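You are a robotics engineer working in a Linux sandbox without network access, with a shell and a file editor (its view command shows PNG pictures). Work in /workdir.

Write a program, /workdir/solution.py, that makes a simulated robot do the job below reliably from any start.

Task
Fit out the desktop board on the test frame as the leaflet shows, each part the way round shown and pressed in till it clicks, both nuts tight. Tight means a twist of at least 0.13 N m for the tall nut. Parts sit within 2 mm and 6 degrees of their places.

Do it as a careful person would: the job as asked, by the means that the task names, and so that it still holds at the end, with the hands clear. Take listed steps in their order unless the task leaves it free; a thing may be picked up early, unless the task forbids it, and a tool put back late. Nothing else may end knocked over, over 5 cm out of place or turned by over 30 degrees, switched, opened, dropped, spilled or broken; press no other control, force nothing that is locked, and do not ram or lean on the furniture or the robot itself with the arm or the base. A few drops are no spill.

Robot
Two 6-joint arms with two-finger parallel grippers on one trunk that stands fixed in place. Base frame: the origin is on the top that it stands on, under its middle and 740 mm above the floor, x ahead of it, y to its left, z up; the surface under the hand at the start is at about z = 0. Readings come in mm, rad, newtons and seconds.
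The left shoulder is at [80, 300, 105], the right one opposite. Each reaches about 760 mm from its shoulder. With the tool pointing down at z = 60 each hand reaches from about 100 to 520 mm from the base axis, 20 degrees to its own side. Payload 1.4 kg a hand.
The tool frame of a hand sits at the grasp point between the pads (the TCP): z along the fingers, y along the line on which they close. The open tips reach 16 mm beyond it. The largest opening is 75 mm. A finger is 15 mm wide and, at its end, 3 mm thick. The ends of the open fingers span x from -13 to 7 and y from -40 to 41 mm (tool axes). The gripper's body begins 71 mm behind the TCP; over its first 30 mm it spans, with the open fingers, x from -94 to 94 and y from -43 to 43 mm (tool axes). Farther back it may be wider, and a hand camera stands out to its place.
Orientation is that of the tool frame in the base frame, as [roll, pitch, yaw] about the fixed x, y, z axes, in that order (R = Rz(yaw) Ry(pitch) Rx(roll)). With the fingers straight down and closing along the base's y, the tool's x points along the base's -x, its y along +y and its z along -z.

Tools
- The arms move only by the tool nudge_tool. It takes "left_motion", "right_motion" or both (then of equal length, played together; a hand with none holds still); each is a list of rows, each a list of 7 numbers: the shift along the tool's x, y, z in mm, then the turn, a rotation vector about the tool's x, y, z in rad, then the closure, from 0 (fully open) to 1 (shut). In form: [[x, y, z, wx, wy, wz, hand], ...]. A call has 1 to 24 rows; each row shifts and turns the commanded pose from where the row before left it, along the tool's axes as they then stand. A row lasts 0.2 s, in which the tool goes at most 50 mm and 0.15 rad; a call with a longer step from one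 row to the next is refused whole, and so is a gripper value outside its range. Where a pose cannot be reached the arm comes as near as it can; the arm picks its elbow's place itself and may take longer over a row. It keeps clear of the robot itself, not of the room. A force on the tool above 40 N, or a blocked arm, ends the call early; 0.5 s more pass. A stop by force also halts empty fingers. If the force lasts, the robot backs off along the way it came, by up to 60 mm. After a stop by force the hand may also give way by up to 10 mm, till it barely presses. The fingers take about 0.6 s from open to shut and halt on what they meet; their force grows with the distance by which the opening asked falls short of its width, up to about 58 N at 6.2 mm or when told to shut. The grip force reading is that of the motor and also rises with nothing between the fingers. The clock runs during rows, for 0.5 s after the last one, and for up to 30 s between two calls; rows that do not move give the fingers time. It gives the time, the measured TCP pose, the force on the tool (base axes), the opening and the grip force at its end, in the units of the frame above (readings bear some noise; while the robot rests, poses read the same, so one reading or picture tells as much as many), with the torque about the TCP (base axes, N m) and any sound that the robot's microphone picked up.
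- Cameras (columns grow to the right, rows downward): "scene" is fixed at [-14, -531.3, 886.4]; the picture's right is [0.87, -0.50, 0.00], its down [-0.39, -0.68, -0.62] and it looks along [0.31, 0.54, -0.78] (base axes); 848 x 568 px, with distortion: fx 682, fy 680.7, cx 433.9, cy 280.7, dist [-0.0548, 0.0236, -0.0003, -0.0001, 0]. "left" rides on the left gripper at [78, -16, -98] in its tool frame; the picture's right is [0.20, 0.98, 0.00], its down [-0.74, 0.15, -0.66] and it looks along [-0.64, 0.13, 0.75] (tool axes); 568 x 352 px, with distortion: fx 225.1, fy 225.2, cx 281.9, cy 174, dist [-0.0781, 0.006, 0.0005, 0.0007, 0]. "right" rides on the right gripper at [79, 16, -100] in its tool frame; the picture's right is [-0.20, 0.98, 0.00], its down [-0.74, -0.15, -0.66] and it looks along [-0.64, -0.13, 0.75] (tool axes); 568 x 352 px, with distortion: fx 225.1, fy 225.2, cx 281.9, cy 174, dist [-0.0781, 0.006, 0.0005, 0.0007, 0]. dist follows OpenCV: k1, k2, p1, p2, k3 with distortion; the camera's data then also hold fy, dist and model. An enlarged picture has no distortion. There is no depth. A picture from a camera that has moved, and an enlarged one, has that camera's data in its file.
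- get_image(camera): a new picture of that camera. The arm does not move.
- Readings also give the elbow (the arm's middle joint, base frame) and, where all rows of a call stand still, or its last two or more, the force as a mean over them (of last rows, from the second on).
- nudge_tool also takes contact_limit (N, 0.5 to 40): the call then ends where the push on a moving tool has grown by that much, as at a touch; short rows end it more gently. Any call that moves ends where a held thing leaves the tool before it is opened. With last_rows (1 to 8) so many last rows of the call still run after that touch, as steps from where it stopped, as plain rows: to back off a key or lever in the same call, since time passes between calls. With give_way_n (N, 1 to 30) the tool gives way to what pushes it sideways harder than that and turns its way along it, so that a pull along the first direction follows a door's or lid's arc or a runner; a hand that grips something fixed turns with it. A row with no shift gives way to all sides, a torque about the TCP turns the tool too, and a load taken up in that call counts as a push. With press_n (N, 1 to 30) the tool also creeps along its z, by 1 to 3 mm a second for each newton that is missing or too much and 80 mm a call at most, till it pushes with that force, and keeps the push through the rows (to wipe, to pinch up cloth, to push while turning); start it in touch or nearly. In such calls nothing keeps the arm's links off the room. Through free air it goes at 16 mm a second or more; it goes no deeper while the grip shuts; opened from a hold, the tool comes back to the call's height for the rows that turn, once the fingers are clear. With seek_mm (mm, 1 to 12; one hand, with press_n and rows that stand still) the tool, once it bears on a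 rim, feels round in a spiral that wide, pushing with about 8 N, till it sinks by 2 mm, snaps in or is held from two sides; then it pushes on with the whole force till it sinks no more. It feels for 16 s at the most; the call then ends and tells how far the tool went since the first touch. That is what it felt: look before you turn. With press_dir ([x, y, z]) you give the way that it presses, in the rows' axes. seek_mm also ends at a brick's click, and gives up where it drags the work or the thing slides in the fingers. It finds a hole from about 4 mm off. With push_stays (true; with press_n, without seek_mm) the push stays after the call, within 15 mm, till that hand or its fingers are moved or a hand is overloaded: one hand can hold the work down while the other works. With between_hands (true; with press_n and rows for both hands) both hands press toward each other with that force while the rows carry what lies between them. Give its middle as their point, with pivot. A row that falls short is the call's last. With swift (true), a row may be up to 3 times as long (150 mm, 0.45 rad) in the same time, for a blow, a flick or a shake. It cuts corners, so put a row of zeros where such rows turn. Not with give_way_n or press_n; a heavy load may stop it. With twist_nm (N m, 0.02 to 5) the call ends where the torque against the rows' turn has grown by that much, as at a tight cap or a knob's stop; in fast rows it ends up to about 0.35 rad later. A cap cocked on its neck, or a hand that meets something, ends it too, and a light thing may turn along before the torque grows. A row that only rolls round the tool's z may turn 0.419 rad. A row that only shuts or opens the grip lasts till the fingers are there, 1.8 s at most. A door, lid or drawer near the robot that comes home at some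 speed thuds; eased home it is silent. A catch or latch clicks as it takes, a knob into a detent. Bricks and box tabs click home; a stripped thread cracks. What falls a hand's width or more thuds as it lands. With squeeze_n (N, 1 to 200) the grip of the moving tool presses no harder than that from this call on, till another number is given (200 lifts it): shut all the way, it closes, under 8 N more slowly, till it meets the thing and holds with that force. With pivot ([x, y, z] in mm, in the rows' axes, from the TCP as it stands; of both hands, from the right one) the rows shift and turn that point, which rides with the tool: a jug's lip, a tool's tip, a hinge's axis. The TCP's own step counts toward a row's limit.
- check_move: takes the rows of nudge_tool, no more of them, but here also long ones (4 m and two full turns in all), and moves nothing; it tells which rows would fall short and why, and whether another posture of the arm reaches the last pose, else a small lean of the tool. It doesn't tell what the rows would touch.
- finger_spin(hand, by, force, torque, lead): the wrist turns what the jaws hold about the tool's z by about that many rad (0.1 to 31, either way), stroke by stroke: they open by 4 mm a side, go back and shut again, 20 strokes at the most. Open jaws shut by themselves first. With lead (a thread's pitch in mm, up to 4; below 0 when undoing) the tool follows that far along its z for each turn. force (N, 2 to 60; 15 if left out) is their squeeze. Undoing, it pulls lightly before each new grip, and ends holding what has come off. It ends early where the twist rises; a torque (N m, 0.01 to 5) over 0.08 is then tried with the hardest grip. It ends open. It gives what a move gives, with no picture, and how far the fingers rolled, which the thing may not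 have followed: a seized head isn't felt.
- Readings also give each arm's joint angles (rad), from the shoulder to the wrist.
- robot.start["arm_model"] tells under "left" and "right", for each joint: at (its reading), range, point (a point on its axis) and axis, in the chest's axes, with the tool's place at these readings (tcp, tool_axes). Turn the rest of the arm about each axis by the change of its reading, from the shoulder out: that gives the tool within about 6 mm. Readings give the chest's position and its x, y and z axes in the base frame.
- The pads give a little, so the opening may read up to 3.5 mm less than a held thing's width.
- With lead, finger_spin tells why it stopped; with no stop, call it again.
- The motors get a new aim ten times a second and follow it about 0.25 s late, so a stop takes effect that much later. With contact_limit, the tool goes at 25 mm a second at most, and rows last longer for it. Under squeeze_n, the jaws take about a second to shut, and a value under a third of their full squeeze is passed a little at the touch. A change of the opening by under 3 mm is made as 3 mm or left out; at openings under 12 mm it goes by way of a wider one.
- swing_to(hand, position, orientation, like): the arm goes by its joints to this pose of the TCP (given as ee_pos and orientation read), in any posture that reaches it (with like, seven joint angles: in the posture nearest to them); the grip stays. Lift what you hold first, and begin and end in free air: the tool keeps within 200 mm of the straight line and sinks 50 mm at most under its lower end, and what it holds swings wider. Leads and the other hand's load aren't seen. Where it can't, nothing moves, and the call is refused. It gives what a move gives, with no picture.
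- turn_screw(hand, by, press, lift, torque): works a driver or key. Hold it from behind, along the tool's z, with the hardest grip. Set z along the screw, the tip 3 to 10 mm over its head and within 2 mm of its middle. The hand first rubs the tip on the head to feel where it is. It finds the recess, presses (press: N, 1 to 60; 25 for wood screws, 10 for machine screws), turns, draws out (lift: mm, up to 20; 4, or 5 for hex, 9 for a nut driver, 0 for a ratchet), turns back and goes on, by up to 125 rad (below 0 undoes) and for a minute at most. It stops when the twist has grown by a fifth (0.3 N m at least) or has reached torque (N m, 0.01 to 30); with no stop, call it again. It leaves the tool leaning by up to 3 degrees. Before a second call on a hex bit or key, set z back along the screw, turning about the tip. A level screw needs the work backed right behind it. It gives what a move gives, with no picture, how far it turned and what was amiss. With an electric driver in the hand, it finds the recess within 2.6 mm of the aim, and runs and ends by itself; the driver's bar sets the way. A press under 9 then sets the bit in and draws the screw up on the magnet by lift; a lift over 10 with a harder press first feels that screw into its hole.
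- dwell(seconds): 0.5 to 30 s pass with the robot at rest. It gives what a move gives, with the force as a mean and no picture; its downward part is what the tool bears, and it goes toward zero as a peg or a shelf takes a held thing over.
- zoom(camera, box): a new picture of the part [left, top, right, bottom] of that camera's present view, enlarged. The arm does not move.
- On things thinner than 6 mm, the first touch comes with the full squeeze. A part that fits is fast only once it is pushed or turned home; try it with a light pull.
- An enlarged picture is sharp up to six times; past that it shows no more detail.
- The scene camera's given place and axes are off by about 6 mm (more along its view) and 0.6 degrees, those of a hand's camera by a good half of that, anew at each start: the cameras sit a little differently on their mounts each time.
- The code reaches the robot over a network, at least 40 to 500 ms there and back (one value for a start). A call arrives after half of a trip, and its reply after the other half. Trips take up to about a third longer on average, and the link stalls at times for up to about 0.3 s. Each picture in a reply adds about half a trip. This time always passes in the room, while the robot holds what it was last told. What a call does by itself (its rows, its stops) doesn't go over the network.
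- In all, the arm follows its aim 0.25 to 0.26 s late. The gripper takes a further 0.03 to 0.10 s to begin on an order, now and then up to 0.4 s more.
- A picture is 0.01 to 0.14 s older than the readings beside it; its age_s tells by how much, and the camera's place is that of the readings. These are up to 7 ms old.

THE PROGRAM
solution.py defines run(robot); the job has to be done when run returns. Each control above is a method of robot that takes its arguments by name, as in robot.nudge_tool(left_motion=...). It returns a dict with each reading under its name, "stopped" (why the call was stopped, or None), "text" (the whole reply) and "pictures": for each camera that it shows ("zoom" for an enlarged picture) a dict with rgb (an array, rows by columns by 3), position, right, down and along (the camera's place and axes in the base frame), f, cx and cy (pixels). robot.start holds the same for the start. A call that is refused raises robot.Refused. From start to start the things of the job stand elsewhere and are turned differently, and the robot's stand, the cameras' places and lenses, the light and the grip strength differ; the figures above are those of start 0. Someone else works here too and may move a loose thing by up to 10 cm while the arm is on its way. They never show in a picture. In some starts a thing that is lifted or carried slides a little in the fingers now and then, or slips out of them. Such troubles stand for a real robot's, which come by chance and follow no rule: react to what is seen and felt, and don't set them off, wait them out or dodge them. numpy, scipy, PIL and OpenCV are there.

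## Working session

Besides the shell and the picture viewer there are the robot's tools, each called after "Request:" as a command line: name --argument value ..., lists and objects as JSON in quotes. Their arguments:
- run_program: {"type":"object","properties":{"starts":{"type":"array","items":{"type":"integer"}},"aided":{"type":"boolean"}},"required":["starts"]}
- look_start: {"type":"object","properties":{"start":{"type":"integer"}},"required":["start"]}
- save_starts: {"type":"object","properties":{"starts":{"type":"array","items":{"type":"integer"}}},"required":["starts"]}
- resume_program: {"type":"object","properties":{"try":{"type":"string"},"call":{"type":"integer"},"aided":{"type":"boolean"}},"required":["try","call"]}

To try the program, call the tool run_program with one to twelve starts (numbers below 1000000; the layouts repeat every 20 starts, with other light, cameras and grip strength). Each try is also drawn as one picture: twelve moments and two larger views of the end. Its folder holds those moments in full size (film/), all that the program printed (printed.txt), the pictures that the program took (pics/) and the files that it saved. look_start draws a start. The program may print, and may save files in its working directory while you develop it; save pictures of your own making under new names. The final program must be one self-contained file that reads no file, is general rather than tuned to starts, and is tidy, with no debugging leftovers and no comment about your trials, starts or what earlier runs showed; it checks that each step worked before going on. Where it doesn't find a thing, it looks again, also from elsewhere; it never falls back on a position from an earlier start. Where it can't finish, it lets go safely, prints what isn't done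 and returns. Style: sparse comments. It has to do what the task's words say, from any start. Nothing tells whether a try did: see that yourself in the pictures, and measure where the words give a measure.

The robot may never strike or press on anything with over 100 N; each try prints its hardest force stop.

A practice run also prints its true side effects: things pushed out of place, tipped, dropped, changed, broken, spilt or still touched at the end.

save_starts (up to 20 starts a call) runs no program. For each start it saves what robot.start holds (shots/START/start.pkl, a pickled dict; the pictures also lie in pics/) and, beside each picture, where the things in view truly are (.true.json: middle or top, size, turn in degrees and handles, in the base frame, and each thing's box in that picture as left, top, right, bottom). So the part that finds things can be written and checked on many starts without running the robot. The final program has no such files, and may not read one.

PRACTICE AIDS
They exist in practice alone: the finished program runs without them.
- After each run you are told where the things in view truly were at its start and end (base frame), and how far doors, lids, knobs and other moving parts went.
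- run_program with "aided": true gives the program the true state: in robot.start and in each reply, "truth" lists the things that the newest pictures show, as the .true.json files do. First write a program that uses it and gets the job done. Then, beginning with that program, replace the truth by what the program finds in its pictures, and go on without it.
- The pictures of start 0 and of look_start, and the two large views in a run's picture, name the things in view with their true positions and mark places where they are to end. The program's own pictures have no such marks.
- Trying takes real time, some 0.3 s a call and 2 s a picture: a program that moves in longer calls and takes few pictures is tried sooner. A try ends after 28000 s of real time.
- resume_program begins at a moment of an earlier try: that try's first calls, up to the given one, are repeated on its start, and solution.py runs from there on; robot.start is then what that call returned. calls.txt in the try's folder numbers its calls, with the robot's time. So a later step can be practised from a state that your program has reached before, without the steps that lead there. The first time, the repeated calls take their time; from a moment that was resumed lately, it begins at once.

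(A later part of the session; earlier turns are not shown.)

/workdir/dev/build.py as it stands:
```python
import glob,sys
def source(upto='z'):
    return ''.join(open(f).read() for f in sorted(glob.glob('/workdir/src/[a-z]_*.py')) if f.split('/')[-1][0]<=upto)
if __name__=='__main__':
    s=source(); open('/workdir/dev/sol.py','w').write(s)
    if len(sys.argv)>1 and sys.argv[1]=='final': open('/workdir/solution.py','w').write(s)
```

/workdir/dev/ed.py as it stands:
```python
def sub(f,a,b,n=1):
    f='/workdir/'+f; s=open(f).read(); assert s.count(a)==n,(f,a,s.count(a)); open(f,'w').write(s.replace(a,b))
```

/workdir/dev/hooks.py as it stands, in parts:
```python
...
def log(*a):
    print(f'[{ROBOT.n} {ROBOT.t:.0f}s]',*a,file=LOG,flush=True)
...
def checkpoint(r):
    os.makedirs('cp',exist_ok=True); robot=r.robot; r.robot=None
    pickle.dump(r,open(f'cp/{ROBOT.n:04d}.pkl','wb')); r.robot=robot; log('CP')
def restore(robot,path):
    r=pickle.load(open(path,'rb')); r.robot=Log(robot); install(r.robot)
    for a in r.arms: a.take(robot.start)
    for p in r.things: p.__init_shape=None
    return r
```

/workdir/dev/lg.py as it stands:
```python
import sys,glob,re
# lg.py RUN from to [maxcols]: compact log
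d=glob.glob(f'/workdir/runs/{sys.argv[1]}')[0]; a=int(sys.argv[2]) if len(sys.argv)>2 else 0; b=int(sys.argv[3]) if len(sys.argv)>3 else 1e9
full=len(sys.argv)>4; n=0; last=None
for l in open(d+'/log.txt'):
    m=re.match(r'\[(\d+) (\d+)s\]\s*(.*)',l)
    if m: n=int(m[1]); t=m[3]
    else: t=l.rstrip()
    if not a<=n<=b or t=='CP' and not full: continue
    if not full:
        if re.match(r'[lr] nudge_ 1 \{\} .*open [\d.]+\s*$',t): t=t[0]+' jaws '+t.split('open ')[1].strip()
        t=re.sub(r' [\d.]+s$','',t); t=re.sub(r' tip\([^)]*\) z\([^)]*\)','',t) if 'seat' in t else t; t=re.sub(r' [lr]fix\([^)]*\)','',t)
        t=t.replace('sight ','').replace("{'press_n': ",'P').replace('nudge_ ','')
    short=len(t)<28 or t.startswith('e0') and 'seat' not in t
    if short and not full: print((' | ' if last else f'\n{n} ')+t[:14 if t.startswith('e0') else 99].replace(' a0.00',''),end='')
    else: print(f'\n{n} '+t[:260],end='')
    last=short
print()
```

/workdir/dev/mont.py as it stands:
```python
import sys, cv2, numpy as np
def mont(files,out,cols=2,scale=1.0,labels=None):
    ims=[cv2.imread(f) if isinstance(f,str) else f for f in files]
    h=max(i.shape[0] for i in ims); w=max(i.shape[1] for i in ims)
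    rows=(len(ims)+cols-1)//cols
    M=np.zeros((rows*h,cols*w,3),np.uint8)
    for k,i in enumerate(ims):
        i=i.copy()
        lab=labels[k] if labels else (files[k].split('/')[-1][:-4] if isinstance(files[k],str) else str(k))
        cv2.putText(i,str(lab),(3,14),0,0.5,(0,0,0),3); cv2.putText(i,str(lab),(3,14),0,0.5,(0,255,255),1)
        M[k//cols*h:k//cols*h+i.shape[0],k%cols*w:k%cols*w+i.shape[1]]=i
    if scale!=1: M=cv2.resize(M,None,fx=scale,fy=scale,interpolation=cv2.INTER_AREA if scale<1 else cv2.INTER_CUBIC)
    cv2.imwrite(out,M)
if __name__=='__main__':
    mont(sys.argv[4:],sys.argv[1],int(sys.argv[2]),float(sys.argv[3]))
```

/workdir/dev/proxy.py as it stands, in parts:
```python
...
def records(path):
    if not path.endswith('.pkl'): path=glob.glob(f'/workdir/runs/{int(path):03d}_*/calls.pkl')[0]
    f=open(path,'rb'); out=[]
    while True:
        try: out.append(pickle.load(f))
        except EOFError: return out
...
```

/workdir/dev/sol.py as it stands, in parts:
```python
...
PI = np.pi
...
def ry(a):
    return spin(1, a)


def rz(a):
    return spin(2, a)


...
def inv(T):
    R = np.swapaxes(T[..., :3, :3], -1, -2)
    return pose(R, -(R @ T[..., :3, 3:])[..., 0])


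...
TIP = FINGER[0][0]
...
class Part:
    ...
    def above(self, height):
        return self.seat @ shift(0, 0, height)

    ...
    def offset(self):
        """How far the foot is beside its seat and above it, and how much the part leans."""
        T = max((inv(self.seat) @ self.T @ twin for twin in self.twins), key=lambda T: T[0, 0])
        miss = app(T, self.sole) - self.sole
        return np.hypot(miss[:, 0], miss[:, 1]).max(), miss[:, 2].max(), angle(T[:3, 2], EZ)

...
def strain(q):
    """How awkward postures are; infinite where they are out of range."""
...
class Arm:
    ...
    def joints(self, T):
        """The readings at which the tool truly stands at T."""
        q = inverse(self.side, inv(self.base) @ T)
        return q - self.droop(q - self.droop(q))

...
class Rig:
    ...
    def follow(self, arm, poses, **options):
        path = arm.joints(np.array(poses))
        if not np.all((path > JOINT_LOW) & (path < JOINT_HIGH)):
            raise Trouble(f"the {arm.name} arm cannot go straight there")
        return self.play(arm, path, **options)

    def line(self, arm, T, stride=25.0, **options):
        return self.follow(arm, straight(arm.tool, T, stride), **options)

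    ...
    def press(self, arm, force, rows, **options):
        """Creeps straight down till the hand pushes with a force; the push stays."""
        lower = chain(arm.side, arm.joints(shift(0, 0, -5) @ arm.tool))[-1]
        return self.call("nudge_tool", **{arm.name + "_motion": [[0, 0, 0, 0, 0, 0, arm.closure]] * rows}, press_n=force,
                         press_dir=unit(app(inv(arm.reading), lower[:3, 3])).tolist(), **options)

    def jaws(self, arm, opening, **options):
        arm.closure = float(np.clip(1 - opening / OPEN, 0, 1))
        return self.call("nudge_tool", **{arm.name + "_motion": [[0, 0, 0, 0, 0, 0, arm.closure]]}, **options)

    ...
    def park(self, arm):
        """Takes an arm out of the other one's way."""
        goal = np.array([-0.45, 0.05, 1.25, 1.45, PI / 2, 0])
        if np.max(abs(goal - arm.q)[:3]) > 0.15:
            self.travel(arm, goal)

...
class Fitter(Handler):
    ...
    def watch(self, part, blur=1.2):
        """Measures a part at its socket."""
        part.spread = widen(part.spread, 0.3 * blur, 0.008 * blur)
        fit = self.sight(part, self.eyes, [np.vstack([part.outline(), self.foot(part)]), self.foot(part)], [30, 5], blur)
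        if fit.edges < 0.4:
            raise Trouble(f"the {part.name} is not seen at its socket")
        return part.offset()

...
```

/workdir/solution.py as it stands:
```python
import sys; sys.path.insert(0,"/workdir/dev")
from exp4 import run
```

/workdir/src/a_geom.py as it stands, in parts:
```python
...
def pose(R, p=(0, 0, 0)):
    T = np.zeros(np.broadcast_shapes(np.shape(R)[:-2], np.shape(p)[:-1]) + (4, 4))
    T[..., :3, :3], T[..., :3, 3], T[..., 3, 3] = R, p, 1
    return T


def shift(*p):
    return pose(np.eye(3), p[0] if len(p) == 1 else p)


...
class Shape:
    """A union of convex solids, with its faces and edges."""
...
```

View /workdir/start0/pics/000_scene.png

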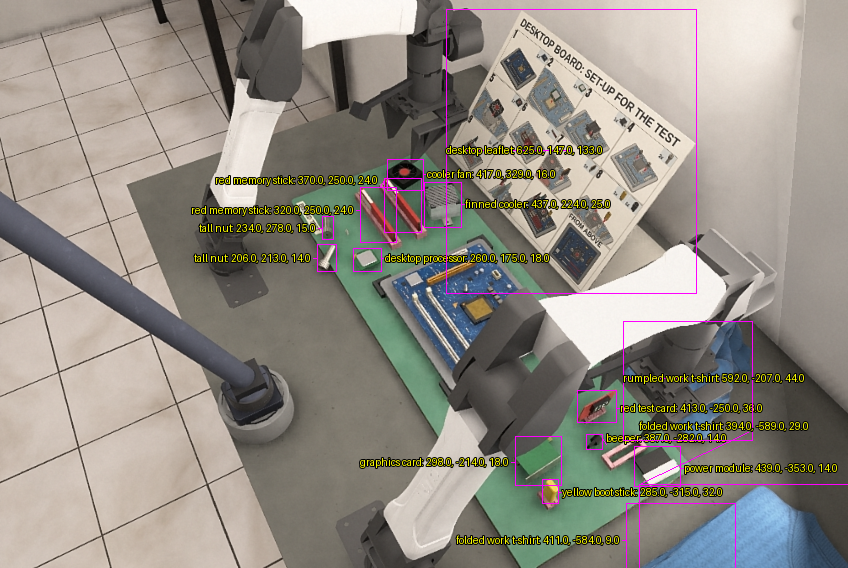

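```bash
cd /workdir && cat dev/cad.py dev/cad2.py dev/dbg.py dev/proxy.py; ls runs; df -h /workdir | tail -1; du -sh runs
```

```text
import sys,json,os; sys.path.insert(0,'/workdir/dev')
from sol import *
PF='/workdir/dev/params.json'
PAR=json.load(open(PF)) if os.path.exists(PF) else {}
USED=[]
def P(pre,**k):
    out=[]
    for n,v in k.items():
        n=pre+'.'+n; PAR.setdefault(n,float(v)); USED.append(n); out.append(PAR[n])
    return out
BLUE=(.27,.43,.66); WHITE=(.9,.88,.85); CREAM=(.88,.85,.72); ORANGE=(.9,.6,.2); DARK=(.24,.24,.25); BLACK=(.12,.12,.12); GOLD=(.88,.72,.35)
GREY=(.62,.62,.63); STEEL=(.75,.73,.7); SLATE=(.47,.46,.46); MAT=(.45,.64,.51); PINK=(.9,.68,.72); RED=(.85,.28,.24); GREEN=(.33,.58,.36); YELLOW=(.95,.75,.2); TABLE=(.48,.47,.44); BROWN=(.4,.3,.22)
def board():
    S=prism(rounded(0,0,*P('pcb',sx=170,sy=200),3),-1.6,0,BLUE)
    a,b,z,r=P('tray',sx=200,sy=236,z=-9.6,r=8); S+=prism(rounded(0,0,a,b,r),P('tray',z0=-17)[0],z,GREY)
    x,y,a,h,g,gx=P('cpu',x=8,y=-17.5,s=45,h=3,gold=31,gx=0); S+=box(x,y,a,a,0,h,DARK)+box(x+gx,y,g,g,h,h+.05,GOLD)
    i,l,t,bv=P('cpu',inner=38.4,l=12,top=6,bev=1)
    for u in(-1,1):
        for v in(-1,1):
            S+=wall(0,x+u*(a/2-l),x+u*a/2,y+v*i/2,y+v*a/2,h,t,bv,DARK)+wall(1,y+v*(a/2-l),y+v*a/2,x+u*i/2,x+u*a/2,h,t,bv,DARK)
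    a,b,c=P('tri',x=-21.8,y=12.2,l=9); S+=prism([(a,b),(a+c,b),(a,b-c)],0,.05,ORANGE)
    d,w,h,t,sd=P('stud',d=39.3,w=7,h=8,top=20.4,dia=3.8)
    for s in(-1,1): S+=rod(x,y+s*d,w,0,h,STEEL,faint=True)+rod(x,y+s*d,sd,h,t-1.2,STEEL)+loft(np.insert(ring(x,y+s*d,sd,12),2,t-1.2,1),np.insert(ring(x,y+s*d,2.2,12),2,t,1),STEEL,round_=True)
    x1,x2,y,w,i,h,l,tl,th,tw,bv,tb=P('mem',x1=-45.6,x2=-70.6,y=-19,w=7.5,i=1.8,h=6,l=134,tl=6,th=16,tw=7.5,bev=1,tb=2)
    for x in(x1,x2):
        for s in(-1,1):
            S+=wall(1,y-l/2,y+l/2,x+s*i/2,x+s*w/2,0,h,bv,WHITE)+wall(0,x-tw/2,x+tw/2,y+s*l/2,y+s*(l/2+tl),0,th,tb,CREAM)
        S+=box(x,y,i,l,0,1,DARK,faint=True)
    for n,v,c in(('x16',(7.5,66.2,90,7.8,86,2,10,1),ORANGE),('x1',(37,92,28.3,7.4,24.5,2,10,1),WHITE),('beep',(68.5,26,8,14,4.4,9.4,8,1),CREAM),
                 ('usb',(68.3,-37,9,16,5,12.4,13,1),(.5,.55,.6)),('pow',(30.8,-89.4,57,14,52,9.5,11,1),WHITE)):
        x,y,a,b,i,j,h,bv=P(n,**dict(zip('x y sx sy ix iy h bev'.split(),v))); S+=pocket(x,y,a,b,i,j,0,h,bv,c)+box(x,y,i,j,0,2,DARK,faint=True)
    x,y,a,h=P('chipset',x=-52.3,y=81.7,s=21.5,h=5); S+=box(x,y,a,a,0,h,WHITE)
    x,y,d,a,h=P('choke',x=44.3,y=6.2,d=10,s=8,h=5)
    for k in range(6): S+=box(x,y-k*d,a,a,0,h,SLATE)
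    d,h=P('cap',d=6.4,h=9)
    for k,c in enumerate([(50.5,43.3),(40.5,43.3),(70.8,-6),(55.6,-67.2),(45.7,-67.2)]): S+=rod(*P(f'cap{k}',x=c[0],y=c[1]),d,0,h,(.5,.58,.7),12,top=WHITE)
    a,h=P('chip',s=7,h=1)
    for k,c in enumerate([(52.7,17),(27.8,41.3),(-70,85),(70,78.7)]): S+=box(*P(f'chip{k}',x=c[0],y=c[1]),a,a,0,h,DARK)
    x,y,d,h=P('screw',x=80,y=95,d=5.5,h=1)
    for u in(-1,1):
        for v in(-1,1): S+=rod(u*x,v*y,d,0,h,STEEL,12)
    x,y,a,b=P('mark',x=30.8,y=-79.9,sx=10,sy=3); S+=box(x,y,a,b,0,.05,ORANGE)
    return S
exec(open('/workdir/dev/cad2.py').read()) if os.path.exists('/workdir/dev/cad2.py') else None
def draw(view,scene,scale=1,which=None,C=None):
    im=cv2.resize(np.ascontiguousarray((view.rgb[...,::-1]*255).astype(np.uint8)),None,fx=scale,fy=scale,interpolation=cv2.INTER_CUBIC)
    for k in (range(len(scene)) if which is None else which):
        e=Edges(view,[scene[k]]+scene[:k]+scene[k+1:],spacing=4/scale,most=4000)
        for u in e.uv: cv2.circle(im,tuple(np.round(((u+.5)*scale-.5)).astype(int)),0,(255,0,255) if k%2==0 else (0,255,255),-1)
    return im
def bundle(bodies,cams,pairs,blurs,cam_sig=(3,.02),par_sig=1.0,verbose=True,fixed=()):
    """bodies: name->[builder,T,sigma6,T0]; cams: key->[C,C0]; pairs: (view,camkey,body,[occluder bodies])"""
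    init=dict(PAR)
    for blur in blurs:
        shp={};dV={};names=[]
        for f in {b[0] for b in bodies.values()}:
            USED.clear(); shp[f]=Shape(f()); dV[f]={}
            for n in list(dict.fromkeys(USED)):
                init.setdefault(n,PAR[n])
                if n in fixed: continue
                PAR[n]+=1e-3; dV[f][n]=(np.vstack([np.vstack(s[:2]) for s in f()])-shp[f].V)/1e-3; PAR[n]-=1e-3
                if n not in names: names.append(n)
        ix={n:i for i,n in enumerate(names)}; m=len(names)
        for k in [('c',k) for k in cams]+[('b',k) for k in bodies]: ix[k]=m; m+=6
        H=np.zeros((m,m)); g=np.zeros(m); tot=np.zeros(2)
        for n in names: H[ix[n],ix[n]]=1/par_sig**2; g[ix[n]]=(PAR[n]-init[n])/par_sig**2
        for k,c in cams.items():
            i=ix['c',k]; s=np.repeat(c[2] if len(c)>2 else cam_sig,3); H[i:i+6,i:i+6]+=np.diag(1/s**2); g[i:i+6]+=twist(inv(c[1])@c[0])/s**2
        for k,b in bodies.items():
            i=ix['b',k]; s=np.array(b[2],float); H[i:i+6,i:i+6]+=np.diag(1/s**2); g[i:i+6]+=twist(inv(b[3])@b[1])/s**2
        for v,ck,bk,occ in pairs:
            v.C=cams[ck][0]; f,T=bodies[bk][:2]
            e=Edges(v,[(shp[f],T)]+[(shp[bodies[o][0]],bodies[o][1]) if isinstance(o,str) else o for o in occ if o is not bk],spacing=4,most=1500)
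            if len(e.X)<10: continue
            px=max(blur*e.scale,.9); e.search(2.5*px); M=inv(v.C)@T
            miss,w,J=e.pull(M,px); w=w/(1.2+.6*px)**2; tot+=e.match(M)
            gc=J[:,:3]@M[:3,:3].T; Jc=-np.c_[gc,np.cross(app(M,e.X),gc)]
            Jp=[np.sum(J[:,:3]*(d[e.ends[:,0]]*(1-e.t[:,None])+d[e.ends[:,1]]*e.t[:,None]),1) for d in dV[f].values()]
            A=np.column_stack([J,Jc]+Jp); I=np.r_[ix['b',bk]+np.arange(6),ix['c',ck]+np.arange(6),[ix[n] for n in dV[f]]].astype(int)
            H[np.ix_(I,I)]+=A.T@(A*w[:,None]); g[I]+=A.T@(miss*w)
        d=-np.linalg.solve(H,g)*1.4
        for n in names: PAR[n]+=float(np.clip(d[ix[n]],-1.5*blur,1.5*blur))
        for k,c in cams.items(): c[0]=c[0]@step(d[ix['c',k]:][:6])
        for k,b in bodies.items(): b[1]=b[1]@step(d[ix['b',k]:][:6])
        if verbose: print(blur,round(tot[0]/tot[1],3),end='; ',flush=True)
    sd=np.sqrt(np.diag(np.linalg.inv(H))); last=None
    for n in names:
        a,b=n.split('.')
        if a!=last: print('\n'+a,end=': '); last=a
        print(f'{b}={PAR[n]:.2f}'+('?' if sd[ix[n]]>.15 else ''),end=' ')
    print()
def save(): json.dump(PAR,open(PF,'w'),indent=0)
PALE=(.72,.7,.66)
def slab(outline,y0,y1,c,**k): return prism(outline,y0,y1,c,1,**k)
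def bench():
    x,a,b,r,z=P('mat',x=-10,sx=280,sy=760,r=10,z=-21.6); z0,=P('mat',z0=-29.6)
    S=prism(rounded(x,0,a,b,r),z0,z,BROWN,top=MAT,round_=True)
    a,b,h=P('frame',sx=216,sy=252,z=-18); S+=box(0,0,a,b,z,h,DARK)
    a,b,t,l,h=P('corner',x=110,y=128,t=8,l=38,z=-10)
    for u in(-1,1):
        for v in(-1,1): S+=block(u*(a-l),u*a,v*(b-t),v*b,z,h,BLACK,top=DARK)+block(u*(a-t),u*a,v*(b-l),v*b,z,h,BLACK,top=DARK)
    for n,v in (('hm1',(15,250,19,146,8,134,-4)),('hm2',(-35,250,19,146,8,134,-4)),('hg',(20,-180,92,13,80,2,-14)),('ht',(60,-250,36,13,25,2,-14)),('hp',(60,-315,63,21,51,9.5,-12)),('hb',(-70,-315,17,25,5,13,-10)),('hz',(-70,-250,17,22,5,10,-12))):
        x,y,a,b,i,j,h=P(n,**dict(zip('x y sx sy ix iy z'.split(),v))); S+=pocket(x,y,a,b,i,j,z,h,.8,PINK)
    x,y,a,b,h=P('hr',x=10,y=-189,sx=50,sy=6,z=-9); S+=box(x,y,a,b,z,h,PINK)
    x,y,a,h=P('hc',x=-95,y=175,s=26,z=-13.6); S+=box(x,y,a,a,z,h,PINK)
    x,y1,y2,d,h=P('peg',x=-95,y1=255,y2=310,d=3.8,z=-10)
    for y in(y1,y2): S+=rod(x,y,d,z,h,STEEL,12)
    x,y,a,b=P('label',x=-136,y=322,sx=14,sy=80); S+=box(x,y,a,b,z,z+.05,CREAM)
    return S
def cpu():
    a,t,c,o,l,r,h=P('Cpu',s=37.5,t=1.2,cut=6,o=10,lid=29,r=3,h=4); a/=2
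    return (prism([(-a,-a),(a,-a),(a,a),(c-a,a),(-a,a-c)],0,t,GREEN)+prism([(c-a,a),(-a,a-c),(-a,a-o),(o-a,a)],t,t+.05,ORANGE)
            +prism(rounded(0,0,l,l,r),t,h,WHITE,round_=True))
def cooler():
    a,b,h,w,l,z0,z1,d=P('Cool',sx=52,sy=52,h=30,tw=16,tl=47,t0=1,t1=3,hole=5)
    S=box(0,0,a,b,0,h,STEEL)+box(0,0,w,2*l,z0,z1,PALE,top=WHITE)
    o,t,cl,c0,c1=P('Cool',o=27,ct=1.8,cl=8,c0=29,c1=34)
    for u in(-1,1):
        S+=rod(0,u*40,d,z1,z1+.05,DARK,12)
        for v in(-1,1): S+=block(u*(o-cl),u*o,v*(o-t),v*o,c0,c1,DARK)+block(u*(o-t),u*o,v*(o-cl),v*o,c0,c1,DARK)
    return S
def nut():
    d,D,a,h,o=P('Nut',d=11,D=17,a=32,h=44,hole=4.2)
    return rod(0,0,d,0,a,STEEL)+rod(0,0,D,a,h,STEEL)+rod(0,0,o,-.05,h+.05,BLACK,12)
def fan():
    a,r,h,D,d=P('Fan',s=50,r=4,h=15,D=47,d=17)
    return prism(rounded(0,0,a,a,r),0,h,BLACK,top=DARK,round_=True)+rod(0,0,D,h,h+.03,BLACK,28)+rod(0,0,d,h,h+.06,RED)
def memory():
    t,l,h,w,L,z0,z1=P('Mem',t=1.3,l=133,h=31,w=7,L=127,z0=8,z1=32)
    y0,y1,a,s0,s1,sy0,sy1=P('Mem',y0=16,y1=58,lw=6,s0=14,s1=29,sy0=16,sy1=56)
    return box(0,0,t,l,0,h,GREEN)+box(0,0,w,L,z0,z1,RED)+block(-a/2,a/2,y0,y1,z1,z1+.05,WHITE)+block(-w/2-.05,w/2+.05,sy0,sy1,s0,s1,WHITE)
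def power():
    a,b,h,c,d,h2,e,f,f0,h3=P('Pow2',px=50.8,py=8.6,ph=9.3,cx=52.3,cy=10.8,ch=15,bx=46.2,b1=5.2,b0=1.2,bh=38)
    g,g0,g1,g2=P('Pow2',ox=38,oy=5,o0=15.5,o1=36.6)
    return box(0,0,a,b,0,h,WHITE)+box(0,0,c,d,h,h2,WHITE)+block(-e/2,e/2,-f,-f0,h2,h3,BLACK)+block(-g/2,g/2,-f0,g0,g1,g2,ORANGE)
def beeper():
    a,b,h,d,H=P('Beep2',sx=4.2,sy=9.6,h=12,d=12,H=23)
    return box(0,0,a,b,0,h,BLACK)+rod(0,0,d,h,H,BLACK)
def boot():
    a,b,h,c,d,H,r=P('Boot',px=4.5,py=12,h=12,sx=9,sy=18,H=48,r=2.5)
    return box(0,0,a,b,0,h,STEEL)+prism(rounded(0,0,c,d,r),h,H,YELLOW,round_=True)
def tester():
    t,l,h,x0,x1,H=P('Test',t=1.6,l=24,h=9,x0=-30,x1=26,H=56)
    a,b,c,d,e=P('Test',dx0=-18,dx1=12,dz0=32,dz1=52,dy=7); f,g,i,j,k=P('Test',cx0=-11,cx1=5,cz0=13,cz1=28,cy=2.5)
    return box(0,0,l,t,0,h,GOLD)+slab(rounded((x0+x1)/2,(h+H)/2,x1-x0,H-h,2),-t/2,t/2,RED,round_=True)+block(a,b,-e,-t/2,c,d,BLACK)+block(f,g,-k,-t/2,i,j,BLACK)
def graphics():
    t,l,h,g,x0,x1,H,n0,n1=P('Gfx2',t=1.6,l=84,h=9,g=7,x0=-70,x1=70,H=62,n0=30.5,n1=32.5)
    a,b,c,d,e=P('Gfx2',sx0=-45,sx1=27,sz0=16,sz1=58,sy=11); y0,y1,z0,z1,w=P('Gfx2',y0=-15.4,y1=1.6,z0=7.7,z1=68,w=1.2)
    p0,p1,pz0,pz1,py=P('Gfx2',px0=60,px1=70,pz0=22,pz1=50,py=8)
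    return (block(-l/2,n0,-t/2,t/2,0,g,GOLD)+block(n1,l/2,-t/2,t/2,0,g,GOLD)+box(0,0,l,t,g,h,GREEN)+block(x0,x1,-t/2,t/2,h,H,GREEN)+block(a,b,-e,-t/2,c,d,BLACK)
      +block(x1,x1+w,y0,y1,z0,z1,STEEL)+block(p0,p1,-py,-t/2,pz0,pz1,BLUE))
LEV=[16,8,-2,-14,-28,-42,-58]
def finger(op):
    G=[(5.8,-5,0,1.8),(6.5,-12.5,0,3.7),(6.5,-21.5,0.2,5.5),(6.5,-32,.9,8.3),(6.5,-46,1.7,14.3),(6.5,-68,2.7,21),(6.5,-95,3,25)]
    R=[P(f'F{k}',**dict(zip('xf xb yi yo'.split(),g))) for k,g in enumerate(G)]; S=[]
    for s in(-1,1):
        Q=[[(x,s*(op/2+y),z) for x,y in((a,c),(b,c),(b,d),(a,d))] for (a,b,c,d),z in zip(R,LEV)]
        for k,(a,b) in enumerate(zip(Q,Q[1:])): S+=loft(a,b,BLACK,faint=k>=5)
    return S
import sys,time; sys.path.insert(0,'/workdir/dev')
import sol
from sol import *
from proxy import *
from mont import mont
np.set_printoptions(precision=2,suppress=True,linewidth=170)
def draw(view,scene,scale=1,which=None,text=None):
    im=cv2.resize(np.ascontiguousarray((np.clip(view.rgb[...,::-1],0,1)*255).astype(np.uint8)),None,fx=scale,fy=scale,interpolation=cv2.INTER_CUBIC)
    for k in (range(len(scene)) if which is None else which):
        e=Edges(view,[scene[k]]+scene[:k]+scene[k+1:],spacing=4/scale,most=4000)
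        for u in e.uv: cv2.circle(im,tuple(np.round(((u+.5)*scale-.5)).astype(int)),0,(255,0,255) if k%2==0 else (0,255,255),-1)
    if text: cv2.putText(im,text,(3,im.shape[0]-6),0,.5,(0,0,0),3); cv2.putText(im,text,(3,im.shape[0]-6),0,.5,(0,255,255),1)
    return im
def tw(T): v=twist(T); return np.r_[v[:3],np.degrees(v[3:])]
def wrap(owner,name,after):
    f=getattr(owner,name)
    def g(*a,**k):
        t=time.process_time(); r=f(*a,**k); after(r,time.process_time()-t,*a,**k); return r
    setattr(owner,name,g)
def plot(panels,W=1300,H=170,out='/tmp/a.png'):
    """panels: list of list of (x,y,line)"""
    ims=[]; cols=[(200,60,0),(0,100,240),(0,160,0),(160,0,160)]
    for P in panels:
        im=np.full((H,W,3),255,np.uint8); X=np.concatenate([p[0] for p in P]); Y=np.concatenate([p[1] for p in P])
        for (x,y,line),c in zip(P,cols):
            uv=np.int32(np.c_[50+(np.array(x)-X.min())/np.ptp(X)*(W-60),H-8-(np.array(y)-Y.min())/max(np.ptp(Y),1e-9)*(H-16)])
            if line: cv2.polylines(im,[uv],False,c,1,cv2.LINE_AA)
            for u in uv: cv2.circle(im,tuple(map(int,u)),2,c,-1)
        for v,y in((Y.max(),14),(Y.min(),H-4)): cv2.putText(im,f'{v:.2f}',(0,y),0,.4,(0,0,0))
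        im[-1]=0; ims.append(im)
    cv2.imwrite(out,np.vstack(ims))
import pickle,cv2,numpy as np,time,glob,copy
class Log:
    """wraps robot, logs every call"""
    def __init__(s,r):
        s.r=r; s.start=r.start; s.Refused=r.Refused; s.f=open('calls.pkl','wb'); s.n=0; s.t=0; s.put(('start',{},r.start))
    def put(s,rec):
        rep=dict(rec[2])
        if rep.get('pictures'): rep['pictures']={k:{**p,'rgb':cv2.imencode('.png',p['rgb'])[1]} for k,p in rep['pictures'].items()}
        pickle.dump((rec[0],rec[1],rep),s.f); s.f.flush()
    def __getattr__(s,name):
        def f(**k):
            try: rep=getattr(s.r,name)(**k)
            except s.Refused as e: s.put((name,k,{'refused':str(e)})); raise
            s.n+=1; s.t=rep.get('t',s.t); s.put((name,k,rep)); return rep
        return f
def records(path):
    if not path.endswith('.pkl'): path=glob.glob(f'/workdir/runs/{int(path):03d}_*/calls.pkl')[0]
    f=open(path,'rb'); out=[]
    while True:
        try: out.append(pickle.load(f))
        except EOFError: return out
def dec(rep):
    rep=dict(rep)
    if rep.get('pictures'): rep['pictures']={k:{**p,'rgb':cv2.imdecode(p['rgb'],1)} for k,p in rep['pictures'].items()}
    return rep
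class End(BaseException): pass
class Replay:
    class Refused(Exception): pass
    def __init__(s,run,upto=None):
        s.R=records(str(run))[:upto]; s.start=dec(s.R[0][2]); s.n=0; s.t=0
    def __getattr__(s,name):
        def f(**k):
            s.n+=1
            if s.n>=len(s.R): raise End('log ends')
            n,a,rep=s.R[s.n]
            if n!=name: raise End(f'diverged at {s.n}: {name} vs {n}')
            if 'refused' in rep: raise s.Refused(rep['refused'])
            s.t=rep.get('t',s.t); return dec(rep)
        return f
class Hybrid:
    """replays a log up to a call, then goes live"""
    def __init__(s,robot,path,upto):
        s.old=Replay(path); s.live=Log(robot); s.upto=upto; s.start=s.old.start; s.Refused=robot.Refused; s.old.Refused=robot.Refused
    n=property(lambda s:s.old.n+s.live.n); t=property(lambda s:s.live.t or s.old.t)
    def __getattr__(s,name): return getattr(s.old if s.old.n<s.upto else s.live,name)
002_start0
003_start0
004_start0
005_start0
006_start0
007_start0
007_start1
007_start2
008_start11
008_start12
008_start16
008_start17
008_start19
008_start3
008_start5
008_start7
008_start8
008_start9
009_start10
009_start13
009_start14
009_start15
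009_start18
009_start4
009_start6
009_start7
009_start9
010_start0
011_start0
011_start1
011_start2
012_start0
013_start0
013_start1
013_start2
014_start1
015_start1
016_start1
017_start0
017_start1
017_start10
017_start13
017_start17
017_start4
/dev/vda        252G  3.8G   78G   5% /
2.2G	runs
```

```bash
cd /workdir && ls runs/002_start0 runs/002_start0/pics runs/003_start0/pics | head -60; ls *.png /tmp/*.png 2>/dev/null | head
```

```text
runs/002_start0:
calls.txt
film
film.png
pics
printed.txt
solution.py

runs/002_start0/pics:
000_left.json
000_left.png
000_right.json
000_right.png
000_scene.json
000_scene.png
001_zoom.json
001_zoom.png
002_zoom.json
002_zoom.png
003_zoom.json
003_zoom.png
004_zoom.json
004_zoom.png
005_zoom.json
005_zoom.png
006_zoom.json
006_zoom.png
007_zoom.json
007_zoom.png
008_zoom.json
008_zoom.png
009_zoom.json
009_zoom.png
010_zoom.json
010_zoom.png
011_zoom.json
011_zoom.png
013_zoom.json
013_zoom.png
014_zoom.json
014_zoom.png
015_zoom.json
015_zoom.png
016_zoom.json
016_zoom.png
017_zoom.json
017_zoom.png
018_zoom.json
018_zoom.png

runs/003_start0/pics:
000_left.json
000_left.png
000_right.json
000_right.png
000_scene.json
000_scene.png
056_left.json
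056_left.png
057_zoom.json
/tmp/a.png
/tmp/b.png
/tmp/c.png
/tmp/leaf.png
/tmp/leaf_s.png
/tmp/m0.png
/tmp/m1.png
/tmp/m2.png
/tmp/m3.png
/tmp/m4.png
```

View /tmp/leaf.png

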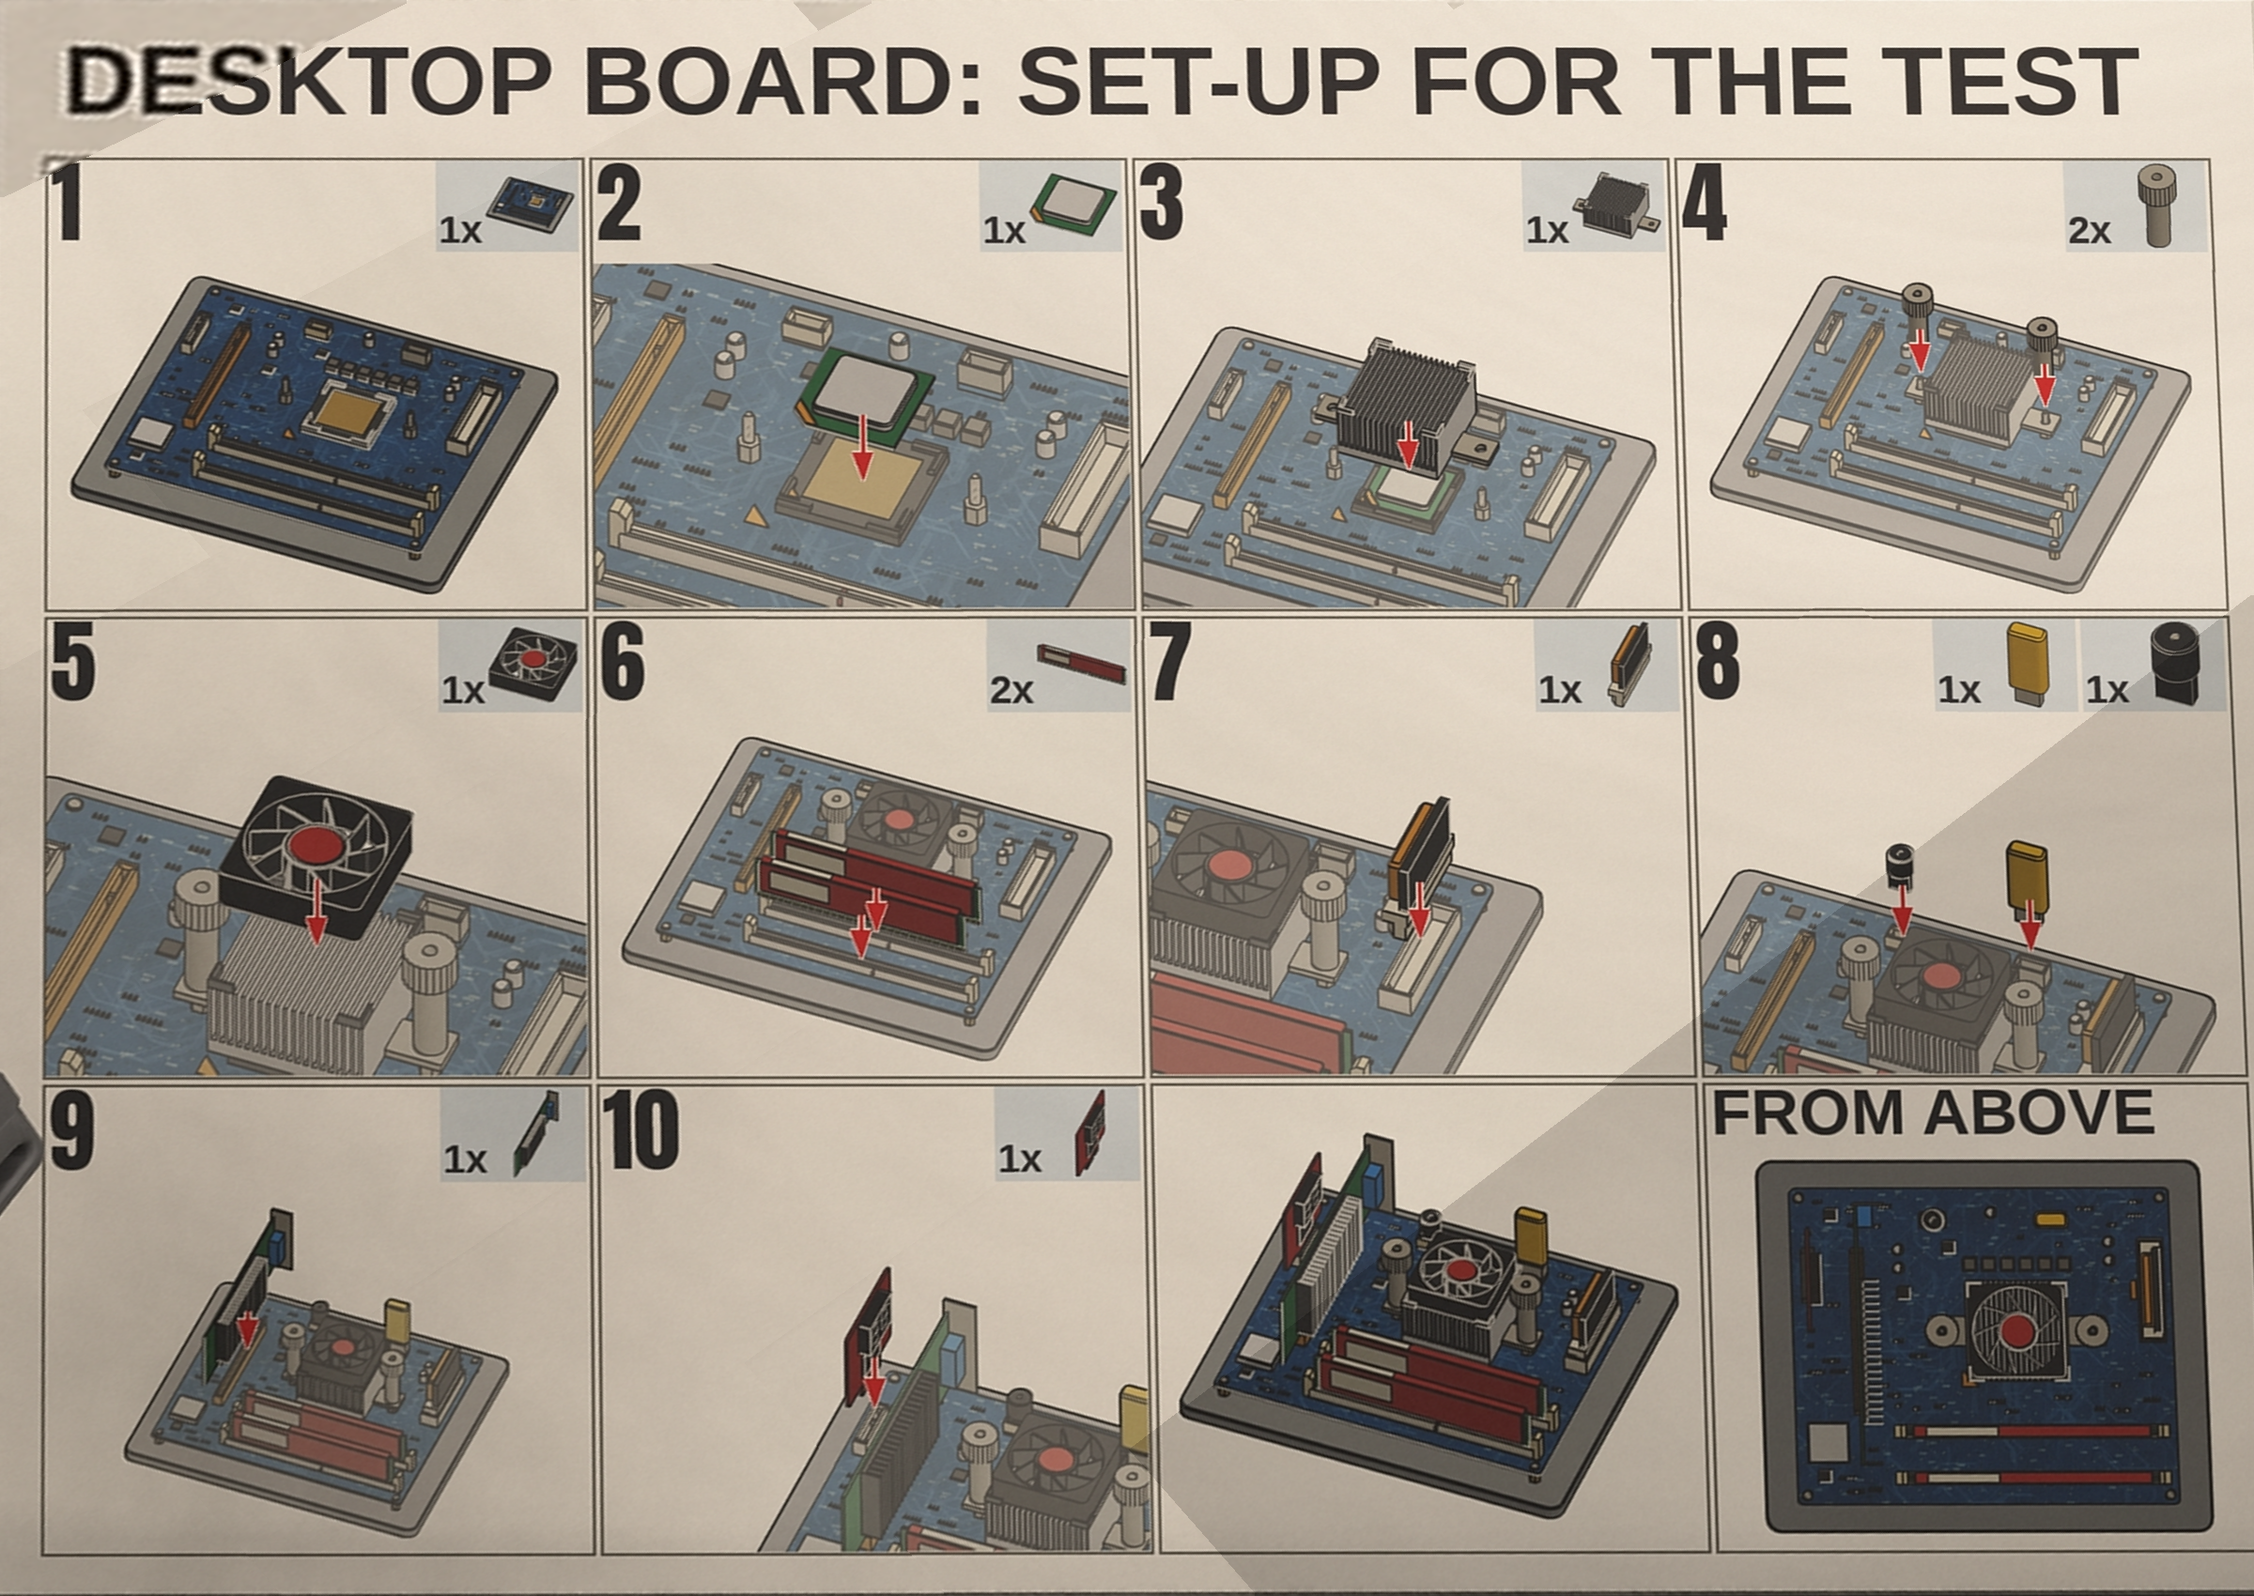

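```bash
cd /workdir && python3 dev/lg.py 017_start0 255 300 full | cut -c1-330; grep -h TEXT runs/017_start1/log.txt | cut -c1-400; python3 - <<'E'
import sys; sys.path.insert(0,'/workdir/dev')
from proxy import *
R=records('/workdir/runs/017_start0/calls.pkl')
for i,r in enumerate(R):
    if r[0]=='finger_spin': print(i,r[1],r[2]['text']); break
E
sed -n 260,275p runs/017_start0/calls.txt | cut -c1-150
```

```text
258 sight e0.67 a0.81 c0.52 seat(0.6 0.4 11.8 -0.1 0.4 -1.8) tip(-0.1 -0.4 32.5) z(0.00 -0.00 -1.00) lfix(0.1 -0.9 -0.3) rfix(0.2 -1.1 -0.9) 0.5s
263 sight e0.67 a0.81 c0.51 seat(-0.5 0.4 11.5 0.2 0.1 -1.0) tip(-0.1 -0.4 32.6) z(0.01 -0.00 -1.00) lfix(-0.1 -1.0 -0.2) rfix(0.2 -1.0 -0.8) 0.5s
263 CP
264 r nudge_ 5 {'press_n': 4} tip (7.4 -57.6 47.7) F (3 2 2) open 14.9  
268 sight e0.70 a0.81 c0.49 seat(-0.0 0.0 4.0 -0.1 -0.2 -2.1) tip(-0.2 -0.3 32.6) z(0.00 0.00 -1.00) lfix(-0.0 -0.9 -0.3) rfix(-0.0 -0.8 -0.7) 0.5s
269 r finger 0 {'hand': 'right', 'by': 20, 'torque': 0.2, 'lead': 0.7} tip (9.1 -62.0 48.2) F (-3 -1 -0) open 15.8 the arm has no room for the strokes {'fingers rolled': 0.052, 'strokes': 3}
269 TEXT fingers rolled: 0.052 | strokes: 3 | stopped: the arm has no room for the strokes
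273 sight e0.63 a0.85 c0.51 seat(0.4 -0.2 4.9 0.2 -0.0 -30.3) lfix(0.2 -1.0 -0.4) rfix(-0.8 1.0 0.6) 0.6s
274 r finger 0 {'hand': 'right', 'by': 20, 'torque': 0.2, 'lead': 0.7} tip (7.4 -71.4 47.5) F (-2 -2 -1) open 0.0 the grip shut on nothing {'fingers rolled': 0.035, 'strokes': 2}
274 TEXT fingers rolled: 0.035 | strokes: 2 | stopped: the grip shut on nothing
278 sight e0.71 a0.86 c0.61 seat(0.0 0.1 4.0 -0.2 -0.2 -30.3) lfix(-0.0 -0.7 -0.4) rfix(0.2 -0.6 -0.8) 0.6s
279 r finger 0 {'hand': 'right', 'by': 20, 'torque': 0.2, 'lead': 0.7} tip (8.5 -73.0 46.3) F (-1 -1 -1) open 0.0 the jaws are shut, and hold nothing {'fingers rolled': 0.0, 'strokes': 0}
279 TEXT fingers rolled: 0.0 | strokes: 0 | stopped: the jaws are shut, and hold nothing
283 sight e0.72 a0.87 c0.61 seat(0.1 0.2 4.0 -0.1 -0.1 -30.4) lfix(0.1 -0.7 -0.3) rfix(0.1 -0.6 -0.8) 0.6s
284 r finger 0 {'hand': 'right', 'by': 20, 'torque': 0.2, 'lead': 0.7} tip (8.5 -72.8 46.3) F (-1 -1 -0) open 0.0 the jaws are shut, and hold nothing {'fingers rolled': 0.0, 'strokes': 0}
284 TEXT fingers rolled: 0.0 | strokes: 0 | stopped: the jaws are shut, and hold nothing
288 sight e0.72 a0.86 c0.59 seat(0.0 0.1 4.0 -0.2 -0.2 -30.2) lfix(0.1 -0.7 -0.4) rfix(0.1 -0.6 -0.7) 0.6s
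293 sight e0.73 a0.85 c0.65 seat(0.1 0.2 4.0 0.1 0.1 -29.6) lfix(0.1 -0.7 -0.4) rfix(0.3 -0.4 -0.6) 0.8s
298 inspect fan e0.89 c0.65 at (61.9 329.3 -21.6) z (-0.01 -0.00 1.00) 0.9s
298 plan fan 0.5 ['l tip(1 -0 4) z(0.3 -0.0 -1.0) w50'] 0.2s
299 l nudge_ 1 {} tip (65.8 370.8 33.5) F (3 1 1) open 66.3  
[155 273s] TEXT fingers rolled: 3.019 | strokes: 5 | stopped: the arm has no room for the strokes
[158 310s] TEXT fingers rolled: 0.035 | strokes: 2 | stopped: the grip shut on nothing
[161 312s] TEXT fingers rolled: 0.0 | strokes: 0 | stopped: the jaws are shut, and hold nothing
[164 315s] TEXT fingers rolled: 0.0 | strokes: 0 | stopped: the jaws are shut, and hold nothing
[221 418s] TEXT fingers rolled: 0.052 | strokes: 3 | stopped: the arm has no room for the strokes
269 {'hand': 'right', 'by': 20, 'torque': 0.2, 'lead': 0.7} t: 476.7
left_ee_pos: [290.2, -43.1, 103.8]
left_orientation: [-2.087, 0.766, -2.023]
left_force: [-0.5, 1.4, -0.1]
left_ft_torque: [-0.02, 0.05, -0.03]
left_opening: 23.4
left_gripper_force: 0.0
left_joint angles: [1.285, 0.089, 0.0, 2.222, 0.082, 2.634, 1.487]
left_elbow: [71.9, 258.0, 368.1]
right_ee_pos: [363.9, -58.1, 95.4]
right_orientation: [3.126, -0.012, 1.658]
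right_force: [-3.1, -1.1, -0.3]
right_ft_torque: [0.02, -0.02, -0.01]
right_opening: 15.8
right_gripper_force: 13.5
right_joint angles: [0.571, 0.346, 0.0, 1.538, 1.239, 1.567, 2.053]
right_elbow: [151.9, -241.2, 353.1]
chest position: [0.0, -0.1, 105.0]
chest axes: [[1.0, 0.0, 0.0], [0.0, 1.0, 0.0], [0.0, 0.0, 1.0]]
fingers rolled: 0.052
strokes: 3
stopped: the arm has no room for the strokes
260 447.9 s zoom
261 448.4 s zoom
262 448.8 s zoom
263 449.4 s zoom
264 451.9 s nudge_tool
265 452.2 s zoom
266 452.7 s zoom
267 453.2 s zoom
268 453.7 s zoom
269 476.7 s finger_spin
270 477.0 s zoom
271 477.5 s zoom
272 478.0 s zoom
273 478.4 s zoom
274 505.2 s finger_spin
275 505.5 s zoom
```

```bash
cd /workdir && python3 - <<'E'
import sys; sys.path.insert(0,'dev')
from ed import sub
sub('dev/hooks.py',"    for p in r.things: p.__init_shape=None\n","    for p in r.things: p.shape=Shape(type(p).solids)\n")
E
cat > dev/exp5.py <<'E'
import sys,os; sys.path.insert(0,'/workdir/dev')
from hooks import *
import hooks
def tq(r,arm,rep):
    tau=np.array(rep[arm.name+'_ft_torque']); F=np.array(rep[arm.name+'_force']); R=arm.reading[:3,:3]
    t=R.T@tau; f=R.T@F
    return f'tz {t[2]:.2f} t7 {t[2]+0.044*f[1]:.3f} q6 {arm.q[5]:.2f} gf {rep[arm.name+"_gripper_force"]}'
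def run(robot):
    r=restore(robot,'/workdir/runs/017_start0/cp/0263.pkl'); p=r.things[2]; arm=p.holder
    r.press(arm,4,5); r.watch(p); r.park(arm.other); r.eyes=[arm]
    r.jaws(arm,28); p.T=p.now; arm.load=p.holder=None
    def at(yaw,h): return p.above(h+32)@pose(rz(-yaw)@ry(PI))@shift(1,0,-TIP)
    yaws=np.arange(-2*PI,2*PI,.14); q=arm.joints(np.array([at(y,4) for y in yaws])); ok=np.isfinite(strain(q))
    k=np.argmin(np.where(ok,abs(q[:,5]),9)); a=b=k
    while ok[a-1]: a-=1
    while ok[b+1]: b+=1
    Y=yaws[a:b+1][1:-1][:24]; log('yaws',Y[0],Y[-1],len(Y),q[a,5],q[b,5])
    now=int(np.argmin(abs(arm.joints(np.array([at(y,4) for y in Y]))[:,5]-arm.q[5])))
    h=4.0; still=0
    for s in range(16):
        r.follow(arm,[at(y,h) for y in Y[:now+1][::-1]][-24:])
        r.watch(p,2); h2=p.offset()[1]; hh=(inv(p.seat)@p.T)[2,3]; log('HEIGHT',s,round(hh,2))
        still=still+1 if s>3 and hh>h-.1 else 0
        h=hh
        if still>=2: break
        r.line(arm,at(Y[0],h),2)
        rep=r.jaws(arm,0,squeeze_n=10); log('   shut',tq(r,arm,rep))
        rep=r.follow(arm,[at(y,h-(y-Y[0])*.11-.3*min(1,k/3)) for k,y in enumerate(Y)][1:],twist_nm=.25); log('   turned',tq(r,arm,rep))
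        now=int(np.argmin(abs(arm.joints(np.array([at(y,4) for y in Y]))[:,5]-arm.q[5])))
        r.jaws(arm,28)
    checkpoint(r)
E
python3 dev/build.py; echo 'import sys; sys.path.insert(0,"/workdir/dev")
from exp5 import run' > solution.py
```

```text
(no output)
```

Request:
resume_program --try "017_start0" --call 263

```text
start 0: the program crashed; ended at 470 s after 11 calls; force stops 0; side effects: none; picture: runs/018_start0/film.png
truly, at the start (base frame, mm): desktop processor middle [260.0, 175.0, 18.0], turned -90.0 degrees; finned cooler middle [437.0, 224.0, 25.0], turned -105.0 degrees; tall nut middle [234.0, 278.0, 15.0], turned 146.0 degrees; tall nut middle [206.0, 213.0, 14.0], turned 144.0 degrees; cooler fan middle [417.0, 329.0, 16.0], turned 103.0 degrees; red memory stick middle [370.0, 250.0, 24.0], turned -90.0 degrees; red memory stick middle [320.0, 250.0, 24.0], turned -90.0 degrees; graphics card middle [298.0, -214.0, 18.0], turned -90.0 degrees; red test card middle [413.0, -250.0, 36.0], turned -90.0 degrees; power module middle [439.0, -353.0, 14.0], turned -85.0 degrees; beeper middle [387.0, -282.0, 14.0], turned -78.0 degrees; yellow boot stick middle [285.0, -315.0, 32.0], turned -90.0 degrees; rumpled work t-shirt middle [592.0, -207.0, 44.0], its own corners (two of the hem, then the upper outer ends) [[498.0, -215.0, 3.0], [602.0, -189.0, 2.0], [511.0, -336.0, 12.0], [523.0, -148.0, 1.0]], the middle of its top edge [702.0, -239.0, 5.0], 12% lying open; desktop leaflet middle [625.0, 147.0, 133.0], turned -89.0 degrees; folded work t-shirt middle [394.0, -589.0, 29.0], turned -89.0 degrees; folded work t-shirt middle [411.0, -584.0, 9.0], turned -91.0 degrees
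truly, at the end (base frame, mm): finned cooler middle [364.0, -18.0, 55.0], turned -90.0 degrees; tall nut middle [363.0, -58.0, 67.0], turned -169.0 degrees; tall nut middle [207.0, 213.0, 14.0], turned 149.0 degrees; cooler fan middle [417.0, 329.0, 16.0], turned 103.0 degrees; red memory stick middle [370.0, 250.0, 24.0], turned -90.0 degrees; red memory stick middle [320.0, 250.0, 24.0], turned -90.0 degrees; graphics card middle [298.0, -214.0, 18.0], turned -90.0 degrees; red test card middle [413.0, -250.0, 36.0], turned -90.0 degrees; power module middle [439.0, -353.0, 14.0], turned -87.0 degrees; beeper middle [387.0, -282.0, 14.0], turned -78.0 degrees; yellow boot stick middle [285.0, -315.0, 32.0], turned -90.0 degrees; test frame middle [355.0, 0.0, 29.0], turned -90.0 degrees; green work board middle [345.0, 0.0, 11.0], turned -90.0 degrees; rumpled work t-shirt middle [592.0, -207.0, 44.0], its own corners (two of the hem, then the upper outer ends) [[498.0, -215.0, 3.0], [602.0, -189.0, 2.0], [511.0, -336.0, 12.0], [523.0, -148.0, 1.0]], the middle of its top edge [702.0, -239.0, 5.0], 12% lying open; desktop leaflet middle [625.0, 147.0, 133.0], turned -89.0 degrees
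Traceback (most recent call last):
  File "/workdir/dev/exp5.py", line 22, in run
    r.watch(p,2); h2=p.offset()[1]; hh=(inv(p.seat)@p.T)[2,3]; log('HEIGHT',s,round(hh,2))
    ~~~~~~~^^^^^
  File "/workdir/dev/sol.py", line 1751, in watch
    raise Trouble(f"the {part.name} is not seen at its socket")
sol.Trouble: the nut is not seen at its socket
```

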